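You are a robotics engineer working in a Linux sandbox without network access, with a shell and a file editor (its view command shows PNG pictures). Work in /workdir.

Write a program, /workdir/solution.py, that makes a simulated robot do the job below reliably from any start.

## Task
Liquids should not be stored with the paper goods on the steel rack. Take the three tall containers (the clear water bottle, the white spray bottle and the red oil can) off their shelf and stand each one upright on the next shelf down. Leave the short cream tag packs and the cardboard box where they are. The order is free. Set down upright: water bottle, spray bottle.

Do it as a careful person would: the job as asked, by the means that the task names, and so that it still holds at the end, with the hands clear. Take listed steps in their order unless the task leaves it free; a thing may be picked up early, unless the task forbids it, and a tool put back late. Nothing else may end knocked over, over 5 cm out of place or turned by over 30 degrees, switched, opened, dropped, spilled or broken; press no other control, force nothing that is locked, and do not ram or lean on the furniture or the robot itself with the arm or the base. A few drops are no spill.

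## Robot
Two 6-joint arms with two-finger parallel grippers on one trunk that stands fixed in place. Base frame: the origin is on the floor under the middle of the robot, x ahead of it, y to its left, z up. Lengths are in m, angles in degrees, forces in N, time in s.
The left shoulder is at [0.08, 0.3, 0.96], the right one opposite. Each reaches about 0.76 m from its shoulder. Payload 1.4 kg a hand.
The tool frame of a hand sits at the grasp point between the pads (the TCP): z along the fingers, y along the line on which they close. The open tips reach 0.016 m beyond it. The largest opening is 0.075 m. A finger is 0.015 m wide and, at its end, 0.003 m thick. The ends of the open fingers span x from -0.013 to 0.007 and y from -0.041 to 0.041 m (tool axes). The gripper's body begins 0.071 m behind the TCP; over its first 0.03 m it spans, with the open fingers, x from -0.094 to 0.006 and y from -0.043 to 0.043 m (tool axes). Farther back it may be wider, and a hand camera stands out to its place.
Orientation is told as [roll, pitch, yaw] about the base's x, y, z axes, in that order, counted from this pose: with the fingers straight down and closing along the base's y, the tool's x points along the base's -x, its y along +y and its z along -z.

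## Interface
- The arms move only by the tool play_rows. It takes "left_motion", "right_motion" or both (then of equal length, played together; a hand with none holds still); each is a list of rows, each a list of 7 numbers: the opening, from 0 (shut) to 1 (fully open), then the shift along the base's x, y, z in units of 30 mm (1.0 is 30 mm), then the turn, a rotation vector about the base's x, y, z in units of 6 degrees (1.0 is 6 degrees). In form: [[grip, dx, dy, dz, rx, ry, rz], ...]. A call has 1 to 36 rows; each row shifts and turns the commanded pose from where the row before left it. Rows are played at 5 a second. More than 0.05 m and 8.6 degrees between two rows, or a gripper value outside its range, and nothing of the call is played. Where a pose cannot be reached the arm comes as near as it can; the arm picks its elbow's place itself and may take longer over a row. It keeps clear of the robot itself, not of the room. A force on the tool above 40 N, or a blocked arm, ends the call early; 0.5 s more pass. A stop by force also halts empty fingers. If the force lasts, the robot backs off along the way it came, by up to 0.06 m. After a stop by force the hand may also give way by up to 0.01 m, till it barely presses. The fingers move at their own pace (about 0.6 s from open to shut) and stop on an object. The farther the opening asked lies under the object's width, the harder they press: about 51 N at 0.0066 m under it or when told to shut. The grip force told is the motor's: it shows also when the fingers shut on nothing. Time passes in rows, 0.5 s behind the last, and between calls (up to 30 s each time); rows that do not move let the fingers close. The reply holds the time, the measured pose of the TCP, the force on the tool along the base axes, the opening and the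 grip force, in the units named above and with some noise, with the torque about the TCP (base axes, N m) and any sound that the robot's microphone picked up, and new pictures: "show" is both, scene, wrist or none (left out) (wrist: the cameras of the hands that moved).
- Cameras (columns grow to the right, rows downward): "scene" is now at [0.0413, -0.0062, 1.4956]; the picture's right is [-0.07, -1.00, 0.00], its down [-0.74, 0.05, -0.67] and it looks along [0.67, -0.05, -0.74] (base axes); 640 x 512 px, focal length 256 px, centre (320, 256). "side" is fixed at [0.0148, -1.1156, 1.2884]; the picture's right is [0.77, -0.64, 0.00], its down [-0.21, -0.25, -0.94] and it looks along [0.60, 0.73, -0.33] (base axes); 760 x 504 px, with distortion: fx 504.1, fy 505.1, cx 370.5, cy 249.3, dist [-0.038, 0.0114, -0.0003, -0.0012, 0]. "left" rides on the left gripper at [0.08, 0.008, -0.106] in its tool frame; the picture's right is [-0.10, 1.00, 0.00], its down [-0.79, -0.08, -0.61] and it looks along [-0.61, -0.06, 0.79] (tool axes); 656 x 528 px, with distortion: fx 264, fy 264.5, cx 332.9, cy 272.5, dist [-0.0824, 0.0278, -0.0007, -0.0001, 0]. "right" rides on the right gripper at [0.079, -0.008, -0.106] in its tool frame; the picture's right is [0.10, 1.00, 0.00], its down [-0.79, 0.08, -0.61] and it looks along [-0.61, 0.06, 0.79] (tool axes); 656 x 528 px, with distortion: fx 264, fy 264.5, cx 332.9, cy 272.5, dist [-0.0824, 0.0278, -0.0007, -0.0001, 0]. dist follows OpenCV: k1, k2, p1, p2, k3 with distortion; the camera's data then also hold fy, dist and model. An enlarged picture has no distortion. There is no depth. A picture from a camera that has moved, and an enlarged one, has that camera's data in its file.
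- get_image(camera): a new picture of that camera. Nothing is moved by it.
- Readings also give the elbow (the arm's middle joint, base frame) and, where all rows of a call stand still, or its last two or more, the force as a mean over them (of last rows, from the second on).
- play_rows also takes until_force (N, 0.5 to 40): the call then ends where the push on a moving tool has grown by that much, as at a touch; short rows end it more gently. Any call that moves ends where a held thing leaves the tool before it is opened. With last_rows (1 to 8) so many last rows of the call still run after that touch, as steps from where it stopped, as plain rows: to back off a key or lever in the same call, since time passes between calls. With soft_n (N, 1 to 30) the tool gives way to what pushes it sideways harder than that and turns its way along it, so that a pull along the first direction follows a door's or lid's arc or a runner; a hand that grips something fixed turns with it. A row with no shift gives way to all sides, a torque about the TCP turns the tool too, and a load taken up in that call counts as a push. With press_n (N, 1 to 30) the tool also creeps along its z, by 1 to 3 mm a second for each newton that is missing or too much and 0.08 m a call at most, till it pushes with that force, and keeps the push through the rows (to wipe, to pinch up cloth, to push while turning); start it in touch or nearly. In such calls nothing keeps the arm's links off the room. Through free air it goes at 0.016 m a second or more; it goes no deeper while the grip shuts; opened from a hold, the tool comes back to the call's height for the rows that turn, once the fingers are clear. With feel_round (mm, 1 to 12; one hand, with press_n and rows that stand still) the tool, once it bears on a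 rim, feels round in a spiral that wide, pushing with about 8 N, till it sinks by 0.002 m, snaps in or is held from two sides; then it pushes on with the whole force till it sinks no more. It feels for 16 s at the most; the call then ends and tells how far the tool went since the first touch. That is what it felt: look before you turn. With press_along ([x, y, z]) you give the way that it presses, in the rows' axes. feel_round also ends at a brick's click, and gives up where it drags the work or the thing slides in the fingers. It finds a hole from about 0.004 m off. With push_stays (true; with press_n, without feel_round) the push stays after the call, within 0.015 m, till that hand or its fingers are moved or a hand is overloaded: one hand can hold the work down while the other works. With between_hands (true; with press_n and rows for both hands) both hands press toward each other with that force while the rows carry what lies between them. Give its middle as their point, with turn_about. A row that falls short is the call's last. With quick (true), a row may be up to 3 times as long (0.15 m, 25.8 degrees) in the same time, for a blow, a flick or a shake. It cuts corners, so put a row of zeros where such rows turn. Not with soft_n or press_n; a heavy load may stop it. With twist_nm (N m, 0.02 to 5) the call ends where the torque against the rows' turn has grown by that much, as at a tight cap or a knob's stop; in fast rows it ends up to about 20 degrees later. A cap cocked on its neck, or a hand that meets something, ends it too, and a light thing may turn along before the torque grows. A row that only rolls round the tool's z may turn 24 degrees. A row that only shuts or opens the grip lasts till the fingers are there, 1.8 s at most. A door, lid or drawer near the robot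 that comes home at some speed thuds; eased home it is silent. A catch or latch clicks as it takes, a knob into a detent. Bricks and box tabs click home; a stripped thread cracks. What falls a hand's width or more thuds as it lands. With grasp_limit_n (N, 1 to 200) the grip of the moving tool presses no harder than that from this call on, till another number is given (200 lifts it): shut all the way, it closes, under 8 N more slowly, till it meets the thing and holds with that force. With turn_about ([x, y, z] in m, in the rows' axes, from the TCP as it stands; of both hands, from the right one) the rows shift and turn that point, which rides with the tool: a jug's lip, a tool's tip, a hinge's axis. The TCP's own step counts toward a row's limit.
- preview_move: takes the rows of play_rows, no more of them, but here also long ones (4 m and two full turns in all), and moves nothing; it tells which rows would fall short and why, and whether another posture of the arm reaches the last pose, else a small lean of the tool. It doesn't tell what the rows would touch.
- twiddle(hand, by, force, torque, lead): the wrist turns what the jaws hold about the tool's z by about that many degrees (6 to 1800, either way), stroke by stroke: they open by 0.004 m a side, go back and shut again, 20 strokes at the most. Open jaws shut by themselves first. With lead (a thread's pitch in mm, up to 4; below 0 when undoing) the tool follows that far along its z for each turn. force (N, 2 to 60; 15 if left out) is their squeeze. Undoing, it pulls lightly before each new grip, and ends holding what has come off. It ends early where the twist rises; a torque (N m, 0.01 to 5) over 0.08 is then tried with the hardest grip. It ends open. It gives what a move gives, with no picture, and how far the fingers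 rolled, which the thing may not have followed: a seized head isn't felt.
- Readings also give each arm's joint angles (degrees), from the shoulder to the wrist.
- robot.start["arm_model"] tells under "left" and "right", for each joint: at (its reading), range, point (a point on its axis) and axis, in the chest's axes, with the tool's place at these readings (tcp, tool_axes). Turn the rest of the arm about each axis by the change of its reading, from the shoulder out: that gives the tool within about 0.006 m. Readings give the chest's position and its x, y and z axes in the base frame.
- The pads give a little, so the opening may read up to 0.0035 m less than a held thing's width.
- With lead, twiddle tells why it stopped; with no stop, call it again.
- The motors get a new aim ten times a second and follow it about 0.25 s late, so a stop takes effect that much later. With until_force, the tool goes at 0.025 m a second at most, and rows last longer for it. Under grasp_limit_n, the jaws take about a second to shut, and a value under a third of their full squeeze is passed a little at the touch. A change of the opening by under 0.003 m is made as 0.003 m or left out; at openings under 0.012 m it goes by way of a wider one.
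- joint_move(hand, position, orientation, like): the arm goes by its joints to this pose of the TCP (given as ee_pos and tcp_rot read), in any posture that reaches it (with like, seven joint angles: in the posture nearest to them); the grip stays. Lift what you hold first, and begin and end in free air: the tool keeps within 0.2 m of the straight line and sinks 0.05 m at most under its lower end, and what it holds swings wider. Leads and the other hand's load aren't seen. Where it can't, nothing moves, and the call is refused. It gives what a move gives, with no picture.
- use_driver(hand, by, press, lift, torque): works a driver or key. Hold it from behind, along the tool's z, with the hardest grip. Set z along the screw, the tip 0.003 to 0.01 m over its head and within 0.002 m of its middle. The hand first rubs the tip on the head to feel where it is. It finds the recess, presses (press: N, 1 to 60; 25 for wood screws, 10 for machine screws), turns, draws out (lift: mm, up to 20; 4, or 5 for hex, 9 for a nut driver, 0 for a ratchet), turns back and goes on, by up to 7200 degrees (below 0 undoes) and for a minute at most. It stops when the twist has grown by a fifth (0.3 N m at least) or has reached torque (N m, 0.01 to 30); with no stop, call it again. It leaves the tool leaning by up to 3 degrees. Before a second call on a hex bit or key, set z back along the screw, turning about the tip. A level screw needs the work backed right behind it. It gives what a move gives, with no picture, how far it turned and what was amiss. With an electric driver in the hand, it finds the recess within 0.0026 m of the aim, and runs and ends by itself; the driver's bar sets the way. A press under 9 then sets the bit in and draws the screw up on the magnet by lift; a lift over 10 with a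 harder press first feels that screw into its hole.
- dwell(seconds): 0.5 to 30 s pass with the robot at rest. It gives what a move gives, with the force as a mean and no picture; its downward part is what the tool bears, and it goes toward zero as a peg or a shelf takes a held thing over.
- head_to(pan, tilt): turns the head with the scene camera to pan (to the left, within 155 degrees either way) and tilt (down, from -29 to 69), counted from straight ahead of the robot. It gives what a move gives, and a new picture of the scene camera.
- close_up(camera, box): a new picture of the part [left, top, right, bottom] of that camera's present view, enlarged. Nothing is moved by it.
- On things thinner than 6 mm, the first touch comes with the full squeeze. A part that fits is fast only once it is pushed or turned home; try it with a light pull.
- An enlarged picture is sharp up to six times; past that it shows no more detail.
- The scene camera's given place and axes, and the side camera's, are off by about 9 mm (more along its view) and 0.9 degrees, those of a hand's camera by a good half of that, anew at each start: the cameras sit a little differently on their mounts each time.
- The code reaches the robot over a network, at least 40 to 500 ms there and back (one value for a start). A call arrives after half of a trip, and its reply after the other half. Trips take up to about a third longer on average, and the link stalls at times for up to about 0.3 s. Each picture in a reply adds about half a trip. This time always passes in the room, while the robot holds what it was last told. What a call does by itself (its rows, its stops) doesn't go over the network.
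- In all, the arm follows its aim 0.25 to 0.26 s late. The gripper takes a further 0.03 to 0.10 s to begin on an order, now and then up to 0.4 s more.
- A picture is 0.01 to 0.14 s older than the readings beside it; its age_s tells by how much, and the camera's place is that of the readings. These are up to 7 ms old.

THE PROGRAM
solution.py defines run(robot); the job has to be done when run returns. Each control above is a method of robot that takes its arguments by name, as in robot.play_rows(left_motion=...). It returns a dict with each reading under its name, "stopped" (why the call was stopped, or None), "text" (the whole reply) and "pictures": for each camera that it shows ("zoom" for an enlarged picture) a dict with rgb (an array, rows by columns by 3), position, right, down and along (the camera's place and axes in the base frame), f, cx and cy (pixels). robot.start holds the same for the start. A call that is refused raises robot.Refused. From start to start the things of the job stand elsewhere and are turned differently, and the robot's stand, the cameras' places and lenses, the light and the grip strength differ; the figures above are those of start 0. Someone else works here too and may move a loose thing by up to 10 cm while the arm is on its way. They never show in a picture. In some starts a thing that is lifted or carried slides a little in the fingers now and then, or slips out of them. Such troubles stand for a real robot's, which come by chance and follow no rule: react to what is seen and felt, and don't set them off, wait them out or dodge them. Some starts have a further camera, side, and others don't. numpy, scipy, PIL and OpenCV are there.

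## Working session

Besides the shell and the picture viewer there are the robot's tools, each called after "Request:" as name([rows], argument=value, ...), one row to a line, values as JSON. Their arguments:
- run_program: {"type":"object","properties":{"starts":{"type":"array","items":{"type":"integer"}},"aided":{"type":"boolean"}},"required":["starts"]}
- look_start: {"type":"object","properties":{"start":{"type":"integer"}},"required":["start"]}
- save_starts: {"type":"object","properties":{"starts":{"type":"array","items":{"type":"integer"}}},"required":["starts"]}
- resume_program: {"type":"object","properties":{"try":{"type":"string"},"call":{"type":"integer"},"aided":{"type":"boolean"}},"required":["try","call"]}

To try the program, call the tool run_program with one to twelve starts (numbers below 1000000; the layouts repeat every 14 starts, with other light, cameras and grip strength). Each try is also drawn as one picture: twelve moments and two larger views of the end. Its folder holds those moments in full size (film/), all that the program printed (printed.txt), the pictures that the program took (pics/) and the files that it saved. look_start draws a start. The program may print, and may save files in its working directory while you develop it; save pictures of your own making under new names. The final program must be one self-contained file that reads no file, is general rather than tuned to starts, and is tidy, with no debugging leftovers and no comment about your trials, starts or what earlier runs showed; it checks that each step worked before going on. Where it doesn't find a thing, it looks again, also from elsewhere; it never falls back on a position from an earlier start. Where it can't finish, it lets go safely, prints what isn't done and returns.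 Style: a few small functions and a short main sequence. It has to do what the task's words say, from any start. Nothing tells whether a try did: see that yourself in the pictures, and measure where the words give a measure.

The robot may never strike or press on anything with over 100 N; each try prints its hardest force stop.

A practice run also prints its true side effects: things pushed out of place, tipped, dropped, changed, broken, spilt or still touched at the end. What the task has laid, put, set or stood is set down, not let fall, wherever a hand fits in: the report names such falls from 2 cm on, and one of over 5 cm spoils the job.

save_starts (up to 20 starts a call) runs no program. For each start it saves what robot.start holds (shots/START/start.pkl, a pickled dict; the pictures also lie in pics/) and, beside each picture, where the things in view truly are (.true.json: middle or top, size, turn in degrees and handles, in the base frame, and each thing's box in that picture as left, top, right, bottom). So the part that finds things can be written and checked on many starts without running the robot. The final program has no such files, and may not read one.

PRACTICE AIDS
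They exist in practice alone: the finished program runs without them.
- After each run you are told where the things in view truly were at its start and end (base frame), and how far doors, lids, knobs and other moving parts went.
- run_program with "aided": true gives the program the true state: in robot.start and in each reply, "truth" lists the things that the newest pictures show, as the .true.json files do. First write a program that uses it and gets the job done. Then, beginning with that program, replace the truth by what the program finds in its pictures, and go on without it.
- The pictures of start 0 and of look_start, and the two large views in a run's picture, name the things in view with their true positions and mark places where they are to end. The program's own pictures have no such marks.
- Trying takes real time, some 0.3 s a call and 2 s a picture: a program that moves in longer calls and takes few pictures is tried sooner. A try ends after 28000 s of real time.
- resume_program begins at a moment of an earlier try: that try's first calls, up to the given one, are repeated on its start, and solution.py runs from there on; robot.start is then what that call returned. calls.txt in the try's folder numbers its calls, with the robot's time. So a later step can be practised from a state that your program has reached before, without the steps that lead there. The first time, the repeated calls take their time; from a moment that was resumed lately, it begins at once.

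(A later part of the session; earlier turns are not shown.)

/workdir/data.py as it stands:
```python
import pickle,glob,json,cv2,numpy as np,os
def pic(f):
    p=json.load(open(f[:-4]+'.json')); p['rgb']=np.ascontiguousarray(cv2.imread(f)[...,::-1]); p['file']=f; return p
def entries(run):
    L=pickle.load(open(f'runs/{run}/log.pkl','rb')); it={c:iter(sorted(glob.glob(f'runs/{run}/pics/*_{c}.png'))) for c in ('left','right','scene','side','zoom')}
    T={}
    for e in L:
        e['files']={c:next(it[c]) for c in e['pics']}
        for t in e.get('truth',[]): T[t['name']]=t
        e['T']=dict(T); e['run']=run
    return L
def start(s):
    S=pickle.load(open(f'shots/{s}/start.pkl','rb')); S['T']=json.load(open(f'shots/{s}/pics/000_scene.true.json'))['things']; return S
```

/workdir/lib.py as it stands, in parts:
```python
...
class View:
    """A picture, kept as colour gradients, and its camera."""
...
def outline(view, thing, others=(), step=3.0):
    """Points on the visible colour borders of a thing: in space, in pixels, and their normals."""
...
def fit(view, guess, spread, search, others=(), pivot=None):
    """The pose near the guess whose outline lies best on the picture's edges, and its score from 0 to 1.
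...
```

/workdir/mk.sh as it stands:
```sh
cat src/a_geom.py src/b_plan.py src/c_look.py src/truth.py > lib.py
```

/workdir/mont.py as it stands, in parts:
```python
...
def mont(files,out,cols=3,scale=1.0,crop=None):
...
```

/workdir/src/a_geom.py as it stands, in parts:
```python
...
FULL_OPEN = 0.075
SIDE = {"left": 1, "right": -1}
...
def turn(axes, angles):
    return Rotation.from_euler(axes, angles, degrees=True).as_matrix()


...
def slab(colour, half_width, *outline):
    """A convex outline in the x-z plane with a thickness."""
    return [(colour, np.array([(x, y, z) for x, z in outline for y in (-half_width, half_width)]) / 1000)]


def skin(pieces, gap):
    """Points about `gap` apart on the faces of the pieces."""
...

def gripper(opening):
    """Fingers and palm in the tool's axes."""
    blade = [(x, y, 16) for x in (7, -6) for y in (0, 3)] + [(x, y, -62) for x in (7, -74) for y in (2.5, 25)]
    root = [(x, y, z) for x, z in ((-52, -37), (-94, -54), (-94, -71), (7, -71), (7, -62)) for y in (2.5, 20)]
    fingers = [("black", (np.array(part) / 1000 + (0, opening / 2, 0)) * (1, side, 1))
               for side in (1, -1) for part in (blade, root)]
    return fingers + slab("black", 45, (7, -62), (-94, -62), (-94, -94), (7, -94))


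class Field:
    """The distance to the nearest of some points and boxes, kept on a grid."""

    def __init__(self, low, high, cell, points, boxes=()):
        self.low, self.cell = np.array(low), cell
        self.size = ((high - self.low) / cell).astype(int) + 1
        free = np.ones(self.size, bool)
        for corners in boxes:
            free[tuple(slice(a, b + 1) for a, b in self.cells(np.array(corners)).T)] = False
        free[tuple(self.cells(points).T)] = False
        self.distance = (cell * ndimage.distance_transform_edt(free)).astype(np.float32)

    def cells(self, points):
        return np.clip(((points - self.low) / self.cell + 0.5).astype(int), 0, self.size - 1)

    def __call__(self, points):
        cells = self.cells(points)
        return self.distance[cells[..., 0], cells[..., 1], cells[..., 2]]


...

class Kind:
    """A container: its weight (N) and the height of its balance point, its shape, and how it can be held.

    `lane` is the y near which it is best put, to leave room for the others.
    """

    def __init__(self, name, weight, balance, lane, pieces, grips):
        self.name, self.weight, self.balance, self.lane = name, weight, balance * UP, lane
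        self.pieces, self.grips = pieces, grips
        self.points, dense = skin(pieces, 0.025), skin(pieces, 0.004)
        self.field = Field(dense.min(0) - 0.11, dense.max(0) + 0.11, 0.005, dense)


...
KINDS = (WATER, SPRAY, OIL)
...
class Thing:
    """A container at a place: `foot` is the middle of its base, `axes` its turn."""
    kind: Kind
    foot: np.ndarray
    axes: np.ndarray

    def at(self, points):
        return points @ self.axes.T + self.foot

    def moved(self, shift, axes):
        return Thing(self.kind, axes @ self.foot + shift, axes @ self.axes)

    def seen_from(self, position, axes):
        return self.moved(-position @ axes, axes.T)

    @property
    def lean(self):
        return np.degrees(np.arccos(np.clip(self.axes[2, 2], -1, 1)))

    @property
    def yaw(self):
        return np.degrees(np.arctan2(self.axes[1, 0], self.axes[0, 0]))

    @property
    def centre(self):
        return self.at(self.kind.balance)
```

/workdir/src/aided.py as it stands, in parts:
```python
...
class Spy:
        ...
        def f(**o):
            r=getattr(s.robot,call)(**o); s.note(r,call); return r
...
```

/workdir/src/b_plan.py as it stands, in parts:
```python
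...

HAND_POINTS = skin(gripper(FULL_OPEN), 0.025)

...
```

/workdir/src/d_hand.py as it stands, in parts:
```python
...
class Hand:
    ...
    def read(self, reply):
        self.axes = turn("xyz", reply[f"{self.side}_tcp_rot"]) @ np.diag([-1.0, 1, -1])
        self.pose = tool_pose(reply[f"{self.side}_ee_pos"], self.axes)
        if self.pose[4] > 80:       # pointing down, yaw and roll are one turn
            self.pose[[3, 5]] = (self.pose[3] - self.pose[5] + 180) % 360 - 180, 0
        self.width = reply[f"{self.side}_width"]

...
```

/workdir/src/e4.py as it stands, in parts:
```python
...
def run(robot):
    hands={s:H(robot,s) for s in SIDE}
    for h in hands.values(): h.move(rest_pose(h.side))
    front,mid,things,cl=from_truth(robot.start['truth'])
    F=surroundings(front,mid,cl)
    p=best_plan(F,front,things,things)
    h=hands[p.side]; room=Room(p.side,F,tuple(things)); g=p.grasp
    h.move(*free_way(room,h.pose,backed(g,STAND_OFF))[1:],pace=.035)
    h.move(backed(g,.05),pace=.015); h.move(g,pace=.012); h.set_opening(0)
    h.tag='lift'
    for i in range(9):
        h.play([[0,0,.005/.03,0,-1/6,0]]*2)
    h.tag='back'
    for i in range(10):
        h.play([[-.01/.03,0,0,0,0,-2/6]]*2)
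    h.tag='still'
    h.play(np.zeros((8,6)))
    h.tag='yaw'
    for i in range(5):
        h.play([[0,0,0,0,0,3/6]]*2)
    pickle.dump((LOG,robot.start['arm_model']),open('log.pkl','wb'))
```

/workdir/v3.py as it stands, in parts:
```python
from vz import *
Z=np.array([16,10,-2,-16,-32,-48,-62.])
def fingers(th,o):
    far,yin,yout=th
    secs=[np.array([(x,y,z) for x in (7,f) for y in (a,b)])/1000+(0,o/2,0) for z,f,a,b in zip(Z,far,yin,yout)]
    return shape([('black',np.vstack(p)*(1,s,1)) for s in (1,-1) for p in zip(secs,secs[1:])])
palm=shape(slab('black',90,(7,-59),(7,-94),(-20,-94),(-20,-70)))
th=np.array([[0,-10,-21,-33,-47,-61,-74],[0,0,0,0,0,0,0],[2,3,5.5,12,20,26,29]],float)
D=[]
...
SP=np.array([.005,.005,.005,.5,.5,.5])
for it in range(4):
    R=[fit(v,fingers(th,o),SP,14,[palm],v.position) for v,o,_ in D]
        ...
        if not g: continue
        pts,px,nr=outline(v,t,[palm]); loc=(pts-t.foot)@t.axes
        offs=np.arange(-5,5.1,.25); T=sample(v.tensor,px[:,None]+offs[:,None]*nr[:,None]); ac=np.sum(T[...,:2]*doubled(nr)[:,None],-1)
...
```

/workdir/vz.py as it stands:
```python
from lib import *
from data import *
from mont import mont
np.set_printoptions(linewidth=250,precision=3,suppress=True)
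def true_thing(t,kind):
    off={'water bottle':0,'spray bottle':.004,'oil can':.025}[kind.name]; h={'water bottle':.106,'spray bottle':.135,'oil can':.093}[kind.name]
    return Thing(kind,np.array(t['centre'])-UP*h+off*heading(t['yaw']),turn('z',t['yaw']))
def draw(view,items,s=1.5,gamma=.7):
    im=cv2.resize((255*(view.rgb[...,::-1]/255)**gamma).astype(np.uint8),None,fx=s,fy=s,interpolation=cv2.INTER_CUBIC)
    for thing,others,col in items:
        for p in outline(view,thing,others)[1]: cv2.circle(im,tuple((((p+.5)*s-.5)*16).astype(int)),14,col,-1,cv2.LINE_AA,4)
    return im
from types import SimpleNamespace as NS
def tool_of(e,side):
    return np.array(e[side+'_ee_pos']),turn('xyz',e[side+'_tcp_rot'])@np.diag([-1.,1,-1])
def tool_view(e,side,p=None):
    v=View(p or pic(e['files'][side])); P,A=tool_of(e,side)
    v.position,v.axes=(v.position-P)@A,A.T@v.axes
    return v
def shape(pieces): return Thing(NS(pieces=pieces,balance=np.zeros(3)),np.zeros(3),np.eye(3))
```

View /workdir/v/a.png

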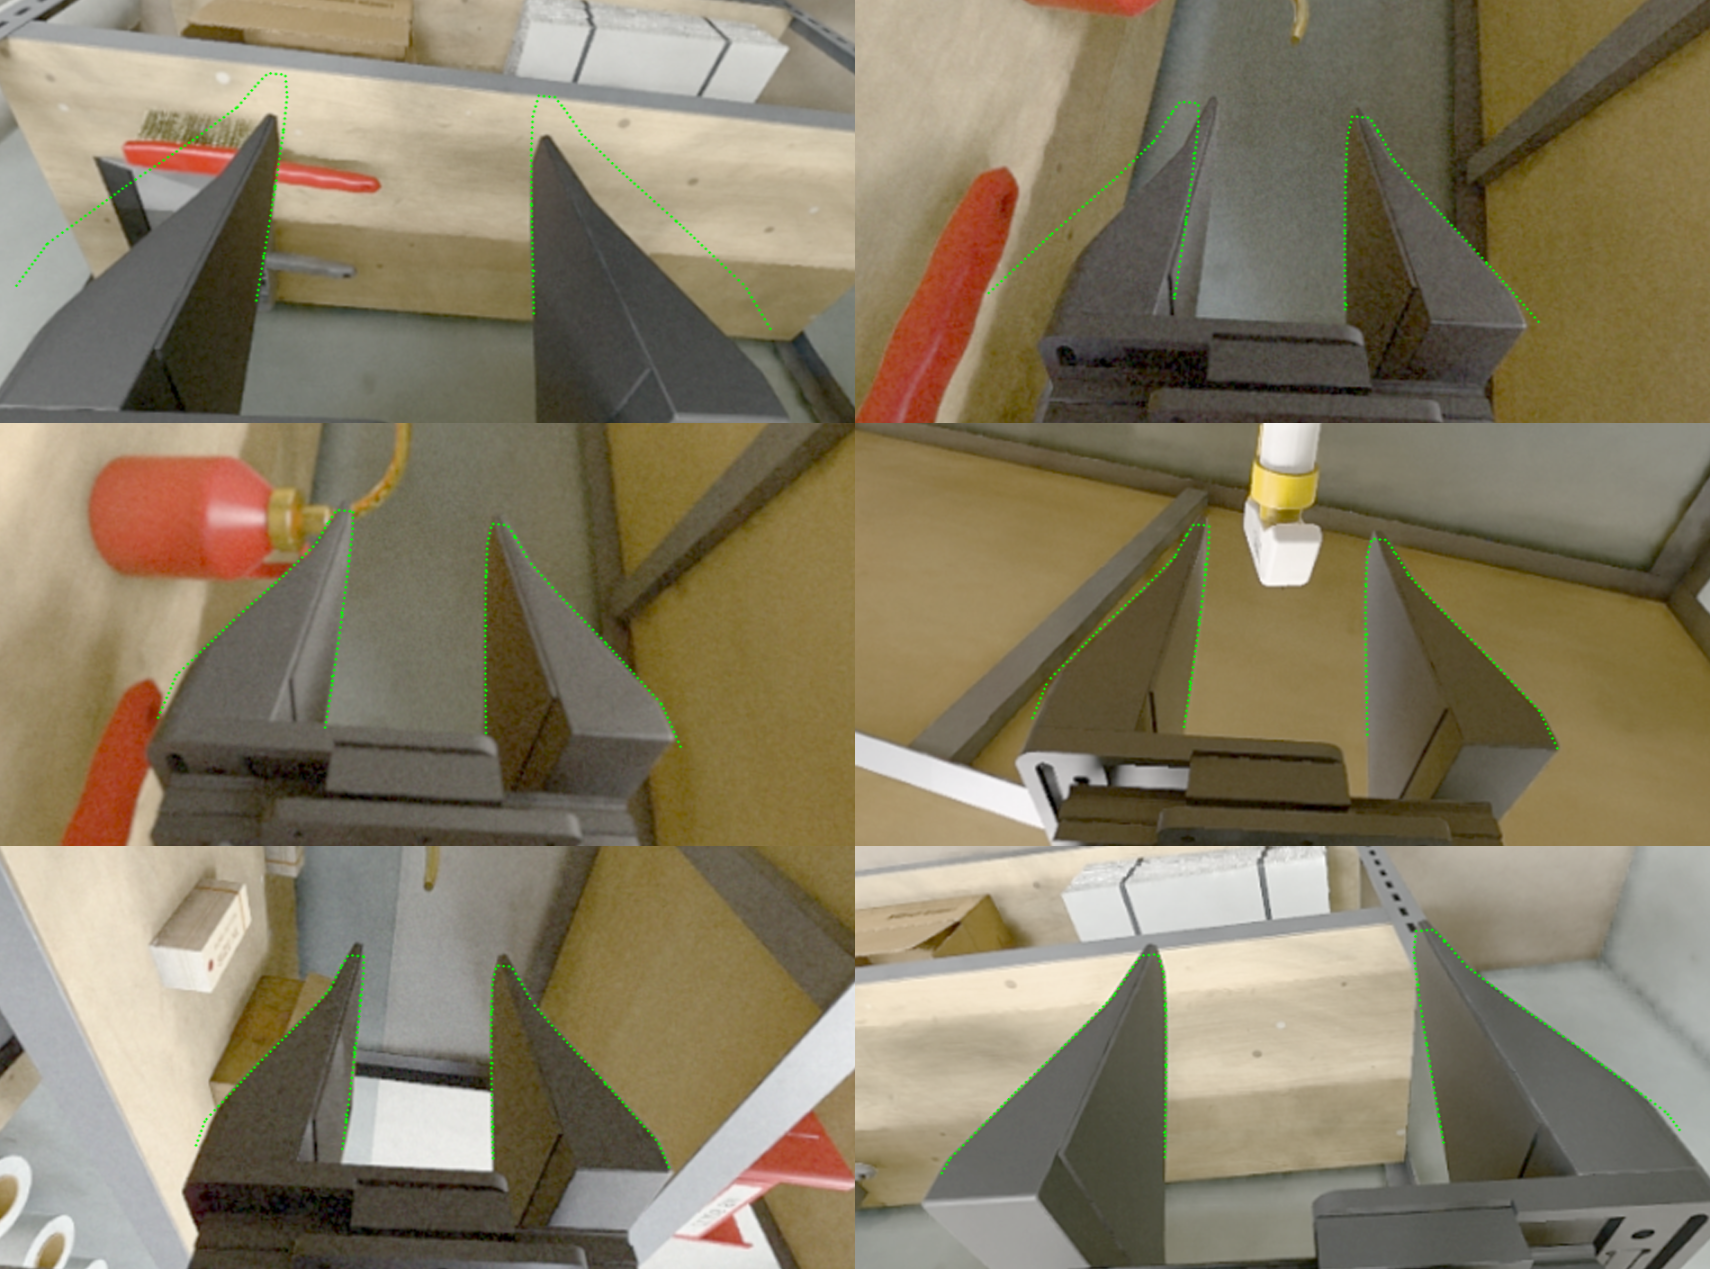

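```bash
cd /workdir && python3 - <<'E'
s=open('v3.py').read()
s=s.replace("Z=np.array([16,10,-2,-16,-32,-48,-62.])","Z=np.array([16,8,-6,-21,-37,-53,-66.])")
s=s.replace("th=np.array([[0,-10,-21,-33,-47,-61,-74],[0,0,0,0,0,0,0],[2,3,5.5,12,20,26,29]],float)","th=np.array([[3,-8,-20,-33,-50,-63,-74],[0,0,0,0,0,0,0],[1.5,4.5,7,12.4,19.4,25.6,25]],float)")
s=s.replace("(7,-59),(7,-94),(-20,-94),(-20,-70)","(7,-62),(7,-94),(-20,-94),(-20,-73)")
s=s.replace("SP,14,","SP,30,").replace("range(4)","range(5)")
s=s.replace("        pts,px,nr=outline(v,t,[palm]);","        t=replace(t,foot=t.foot-.7*tips[good].mean(0)); pts,px,nr=outline(v,t,[palm]);")
open('v3.py','w').write(s)
E
python3 v3.py
```

```text
it 0 score [0.619 0.732 0.795 0.857] mean [-1.279  0.748 -1.539] sd [4.011 3.237 4.676] rot [-0.001 -0.034 -0.037]
[[  1.3  -8.6 -20.1 -33.3 -49.7 -63.  -74. ]
 [  0.4  -0.3  -0.1   0.6   2.   -0.    0. ]
 [  1.6   3.9   5.9  11.2  18.2  24.4  24.4]]
it 1 score [0.727 0.809 0.859 0.892] mean [-0.348  0.864 -0.658] sd [4.014 3.218 4.817] rot [-0.013 -0.012 -0.033]
[[ -0.7  -7.7 -18.8 -32.2 -47.3 -63.  -74. ]
 [  0.6  -0.5  -0.4   0.4   2.1  -0.    0. ]
 [  1.3   3.7   5.6  10.8  17.9  24.   24.2]]
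it 2 score [0.718 0.793 0.855 0.892] mean [-0.114  0.838 -0.24 ] sd [3.983 3.222 4.751] rot [-0.021  0.043 -0.04 ]
[[ -2.7  -6.5 -17.6 -31.4 -46.7 -63.  -74. ]
 [  0.7  -0.7  -0.6   0.2   1.9  -0.    0. ]
 [  1.3   3.5   5.6  10.7  17.8  23.9  24.1]]
it 3 score [0.716 0.789 0.853 0.896] mean [-0.001  0.834  0.116] sd [3.953 3.243 4.59 ] rot [-0.023  0.119 -0.026]
[[ -3.8  -5.8 -17.  -30.4 -46.6 -63.  -74. ]
 [  0.8  -0.8  -0.8   0.    1.8  -0.    0. ]
 [  1.3   3.5   5.6  10.7  17.9  24.   24.2]]
it 4 score [0.709 0.783 0.855 0.894] mean [-0.318  0.963 -0.029] sd [4.002 3.267 4.781] rot [-0.003  0.191 -0.035]
[[ -4.   -5.8 -15.9 -29.7 -45.8 -63.  -74. ]
 [  0.8  -0.8  -1.   -0.2   1.7  -0.    0. ]
 [  0.8   3.3   5.4  10.5  17.7  23.9  24.1]]
```

View /workdir/v/a.png

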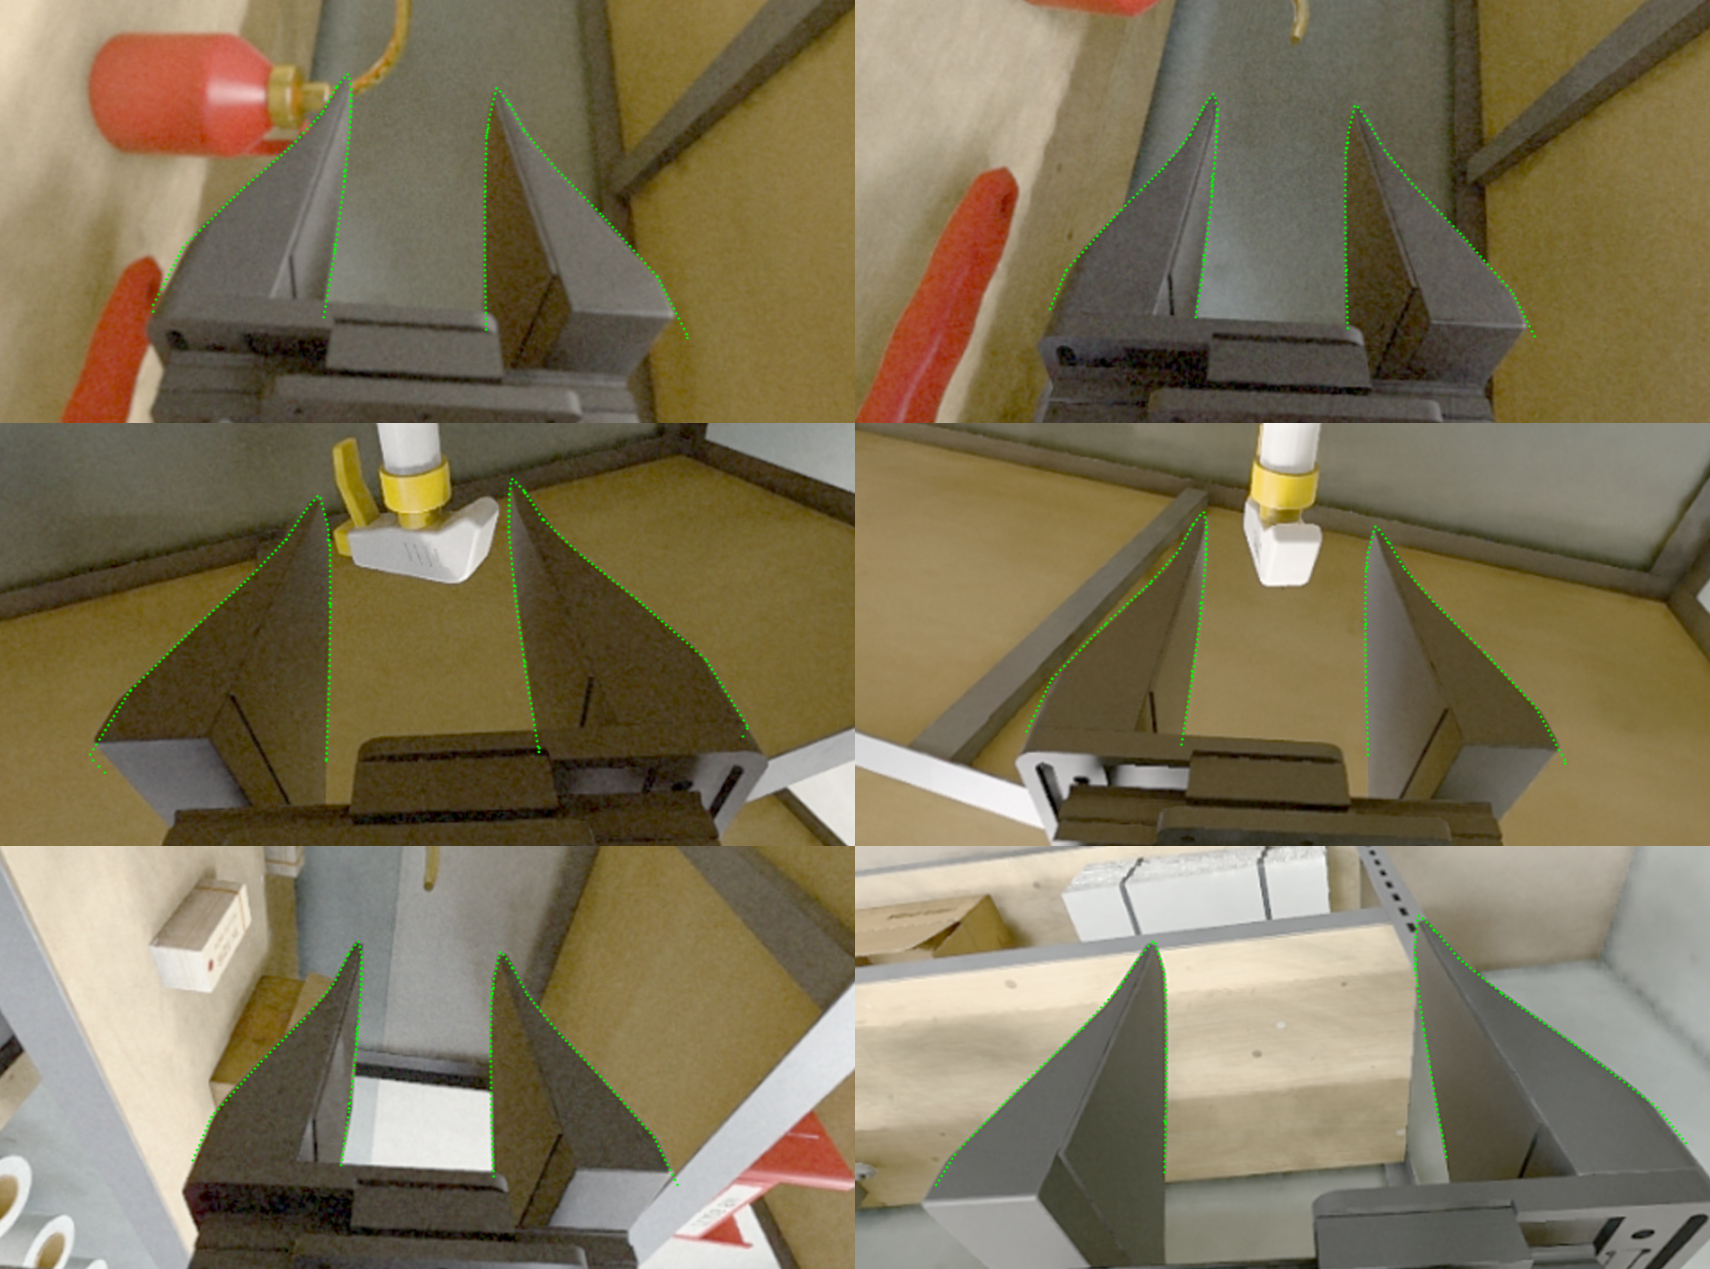

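```bash
cd /workdir && python3 - <<'E'
p='src/a_geom.py'; s=open(p).read()
a=s.index('def gripper(opening)'); b=s.index('class Field')
s=s[:a]+'''def fingers(opening):
    """Both fingers in the tool's axes, through sections (z, far edge, inner face, outer face)."""
    sections = [np.array([(x, y, z) for x in (7, far) for y in faces]) / 1000 + (0, opening / 2, 0) for z, far, *faces in (
        (16, -4, 0.5, 1.2), (8, -6, -0.8, 3.3), (-6, -16, -1, 5.4), (-21, -30, -0.2, 10.5), (-37, -47, 1.7, 17.8),
        (-53, -63, 0, 24), (-66, -74, 0, 24))]
    return [("black", np.vstack(pair) * (1, side, 1)) for side in (1, -1) for pair in zip(sections, sections[1:])]


PALM = slab("black", 45, (7, -62), (-52, -62), (-94, -54), (-94, -94), (7, -94))


'''+s[b:]
s=s.replace('''class Kind:
    """A container:''','''class Shape:
    """Something that is only looked at."""

    def __init__(self, pieces):
        self.pieces, self.balance = pieces, np.zeros(3)


class Kind:
    """A container:''')
s=s.replace('''    kind: Kind
    foot: np.ndarray
    axes: np.ndarray
''','''    kind: Kind
    foot: np.ndarray
    axes: np.ndarray
''')
open(p,'w').write(s)
p='src/b_plan.py'; s=open(p).read()
s=s.replace("skin(gripper(FULL_OPEN), 0.025)","skin(fingers(FULL_OPEN) + PALM, 0.025)")
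open(p,'w').write(s)
E
sh mk.sh; cat >> vz.py <<'E'
HID=shape(slab('black',90,(7,-62),(7,-140),(-20,-140),(-20,-73)))
def calibrated(e0,side):
    v=tool_view(e0,side); t,sc=fit(v,shape(fingers(e0[side+'_width'])),np.array([.005,.005,.005,.5,.5,.5]),30,[HID],v.position)
    return (v.position-t.foot)@t.axes,t.axes.T@v.axes,sc
def hand_view(e,side,cal):
    v=View(pic(e['files'][side])); v.position,v.axes=cal[side][:2]; return v
KN={k.name:k for k in KINDS}
E
cat > v4.py <<'E'
from vz import *
import sys,time
ims=[]
for r in sys.argv[1:]:
    L=entries(r); cal={s:calibrated(L[0],s) for s in SIDE}; print(r,[(c[0]*1e3,round(c[2],2)) for c in cal.values()])
    for e in L:
        if e['tag'] not in('standoff','near','at','shut','halt','landed','open','away'): continue
        sd=e['side']; v=hand_view(e,sd,cal); P,A=tool_of(e,sd); k=KN[e['name']]
        T={n:true_thing(e['T'][n],KN[n]).seen_from(P,A) for n in KN}; tr=T.pop(k.name)
        g=tr if e['tag'] in('standoff','away') else last.seen_from(P,A) if e['tag'] in('near','at') else load
        o=[shape(fingers(e[sd+'_width'])),HID,*T.values()]
        t0=time.time(); f,sc=fit(v,g,np.array([.015,.015,.015,4,4,8]),40 if e['tag'] in('standoff','away') else 24,o)
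        load=f; last=f.moved(P,A)
        # error of the thing as seen against truth, in the heading frame, at the grasp height
        H=turn('z',e['pose'][3]).T@A; q=np.array([0,0,e['pose'][2]-e['T'][k.name]['foot_top_z'][0]])
        print(' %-6s %-8s sc %.2f n%4d'%(k.name[:5],e['tag'],sc,len(outline(v,f,o)[0])),(H@(f.at(q)-tr.at(q))*1e3).round(1),(H@Rotation.from_matrix(f.axes@tr.axes.T).as_rotvec(degrees=True)).round(1),'tilt',e['T'][k.name]['tilt'],'in tool',(f.at(k.balance)*1e3).round(0))
        if e['tag'] in('standoff','at','halt','open'): ims.append(draw(v,[(f,o,(0,255,0))],1,.6)[:400,100:560])
mont(ims[:12],'v/a.png',4,.95)
mont(ims[12:24] or ims,'v/b.png',4,.95)
E
python3 v4.py 017_start0 018_start4
```

```text
017_start0 [(array([  81.993,   10.121, -102.502]), np.float64(0.9)), (array([  80.022,  -10.174, -110.734]), np.float64(0.83))]
 water  standoff sc 0.69 n 363 [-1.2 -2.2 16.6] [-2.6  1.6  2.9] tilt 0 in tool [  3.  -7. 112.]
 water  near     sc 0.54 n 472 [ 1.7 -0.  13.5] [-2.4  4.1  9.9] tilt 0 in tool [ 9. -1. 54.]
 water  at       sc 0.68 n 497 [-0.6 -0.2 15.6] [-2.6 -0.7 10.1] tilt 0 in tool [10.  0.  3.]
 water  shut     sc 0.48 n 408 [ 1.6  0.6 15.2] [-1.5 -1.6 -2.8] tilt 2 in tool [8. 0. 5.]
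 water  halt     sc 0.53 n 401 [ 7.2 -6.9 13.2] [-0.2  0.7 -5.3] tilt 2 in tool [ 7. -1.  6.]
 water  landed   sc 0.63 n 398 [ 0.6 -0.7 13.7] [-0.5 -2.9 -7.5] tilt 3 in tool [ 6. -1.  6.]
 water  open     sc 0.70 n 464 [-1.5 -1.3 11.6] [ -3.3  -0.4 -10.5] tilt 0 in tool [10.  2.  3.]
 water  away     sc 0.71 n 377 [-6.5 -1.4 10.5] [-4.   1.2  0.6] tilt 0 in tool [  4.  -2. 106.]
 oil c  standoff sc 0.81 n 203 [16.3  5.4 -0. ] [1.3 1.1 1.6] tilt 0 in tool [114.  11. 207.]
 oil c  near     sc 0.83 n 231 [17.5  1.9 -0.3] [1.  2.8 1.6] tilt 0 in tool [114.   6. 148.]
 oil c  at       sc 0.83 n 289 [18.1  0.  -0.1] [1.1 4.1 1.1] tilt 0 in tool [117.   3.  95.]
 oil c  shut     sc 0.81 n 247 [18.8  1.  -0.2] [0.5 4.2 3. ] tilt 0 in tool [118.   3.  94.]
 oil c  halt     sc 0.80 n 211 [55.   4.3 -9.5] [-0.1 13.1  2.2] tilt 17 in tool [132.  -0.  84.]
 oil c  landed   sc 0.80 n 237 [42.2  3.4 -8.3] [0.4 9.1 3.9] tilt 14 in tool [132.  -1.  82.]
 oil c  open     sc 0.81 n 298 [17.8  2.3 -5.8] [ 0.5 11.5  1.9] tilt 6 in tool [135.  -2.  50.]
 oil c  away     sc 0.82 n 209 [10.9  5.  -3. ] [0.6 2.2 1.8] tilt 0 in tool [135.   4. 168.]
 spray  standoff sc 0.79 n 309 [-2.2  2.7 -0.9] [ 1.  -0.5  2.2] tilt 0 in tool [ 98.   9. 105.]
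 spray  near     sc 0.73 n 341 [ 1.3 -1.8 -0.2] [ 1.  -0.5  2.3] tilt 0 in tool [105.   1.  48.]
 spray  at       sc 0.66 n 325 [ 1.1 -3.8  2. ] [ 1.2 -1.7  2.1] tilt 0 in tool [105.  -2.   0.]
 spray  shut     sc 0.63 n 242 [-3.2 -2.8  2.2] [ 0.7 -4.   2.2] tilt 1 in tool [105.   1.  -1.]
 spray  halt     sc 0.61 n 240 [-6.2 -3.4  5.1] [ 2.4 -2.7  0.2] tilt 2 in tool [105.   0.  -0.]
 spray  landed   sc 0.66 n 216 [-11.7   2.8   2.3] [ 1.  -8.   1.5] tilt 1 in tool [104.   0.   2.]
 spray  open     sc 0.68 n 323 [-3.1  1.9  3.7] [ 1.4 -2.9  2.5] tilt 0 in tool [105.  -0.   3.]
 spray  away     sc 0.82 n 296 [-4.5  5.1 -2.1] [1.6 0.5 1.2] tilt 0 in tool [100.   6. 126.]
018_start4 [(array([  72.866,   10.845, -106.484]), np.float64(0.84)), (array([  87.956,  -13.832, -114.201]), np.float64(0.82))]
 water  standoff sc 0.65 n 370 [ 2.2 -5.8  7. ] [-0.4  2.8 -0.3] tilt 0 in tool [  5. -11. 115.]
 water  near     sc 0.52 n 433 [ 4.6 -0.6  7. ] [-0.5  3.8  3.8] tilt 0 in tool [ 6. -3. 59.]
 water  at       sc 0.65 n 457 [4.5 2.5 8.5] [-0.4  0.  -2.3] tilt 0 in tool [ 6.  2. 11.]
 water  shut     sc 0.62 n 372 [7.3 2.1 9.2] [-0.2 -2.9  3.3] tilt 1 in tool [ 3. -0. 14.]
 water  halt     sc 0.63 n 373 [ 2.8 -2.5 14.5] [-0.6 -3.4 -1.5] tilt 2 in tool [ 3. -1. 13.]
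 water  landed   sc 0.62 n 369 [7.3 1.6 6.5] [ 1.  -1.9 -0.9] tilt 2 in tool [ 4. -0. 15.]
 water  open     sc 0.77 n 433 [3.6 1.2 5.1] [-0.5  1.4  3.9] tilt 0 in tool [ 8.  3. 13.]
 water  away     sc 0.71 n 375 [-0.9 -5.4  0.6] [-0.7  4.3  0.8] tilt 0 in tool [  6.  -7. 114.]
 spray  standoff sc 0.82 n 325 [-3.1 -6.2  7.4] [ 1.3 -0.3 -2.1] tilt 0 in tool [ 91.  -8. 101.]
 spray  near     sc 0.78 n 326 [-2.5 -3.2  6.2] [ 1.2 -0.6 -1.3] tilt 0 in tool [96. -1. 41.]
 spray  at       sc 0.69 n 335 [-3.7 -1.5  4.7] [ 1.4 -1.1  0.3] tilt 0 in tool [100.   0.  -9.]
 spray  shut     sc 0.62 n 247 [-5.8 -1.1  3. ] [ 0.7  1.5 10.8] tilt 0 in tool [101.  -0. -16.]
 spray  halt     sc 0.73 n 250 [-8.4 -1.9  6.1] [-1.4  2.5 16.9] tilt 3 in tool [ 99.  -2. -19.]
 spray  landed   sc 0.77 n 263 [-2.2 -4.   3. ] [-0.4  4.7 20.1] tilt 1 in tool [ 99.  -2. -21.]
 spray  open     sc 0.72 n 350 [-1.3 -2.7  3.1] [-1.2  4.7 18.3] tilt 0 in tool [100.  -1. -19.]
 spray  away     sc 0.84 n 326 [-0.2 -9.3  2.4] [-1.   1.7 -2.6] tilt 0 in tool [ 94.  -9. 114.]
 oil c  standoff sc 0.80 n 242 [10.4  0.8  6.9] [ 0.9 -0.5 -0.1] tilt 0 in tool [   4. -129.  205.]
 oil c  near     sc 0.81 n 297 [ 9.5 -2.6  7.7] [ 0.9 -0.9 -0.1] tilt 0 in tool [  -0. -120.  149.]
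 oil c  at       sc 0.81 n 370 [ 8.9 -4.8  6.2] [ 1.3 -0.8 -0.8] tilt 0 in tool [  -2. -123.   98.]
 oil c  shut     sc 0.78 n 334 [ 5.4 -4.7  6.9] [ 1.2 -2.6 -0.8] tilt 2 in tool [  -4. -131.   99.]
 oil c  halt     sc 0.84 n 330 [-0.3 -1.1  6.6] [ 0.7 -3.4 -1.1] tilt 2 in tool [  -3. -130.   98.]
 oil c  landed   sc 0.80 n 326 [-2.1  3.6  3.4] [-0.4 -2.5 -1. ] tilt 1 in tool [  -9. -131.  100.]
 oil c  open     sc 0.82 n 364 [-0.9  3.6  4.4] [-1.6 -1.3  0.3] tilt 0 in tool [  -8. -132.  100.]
 oil c  away     sc 0.78 n 222 [2.7 2.5 7.1] [-1.1 -0.7 -0.1] tilt 0 in tool [ -14. -115.  215.]
```

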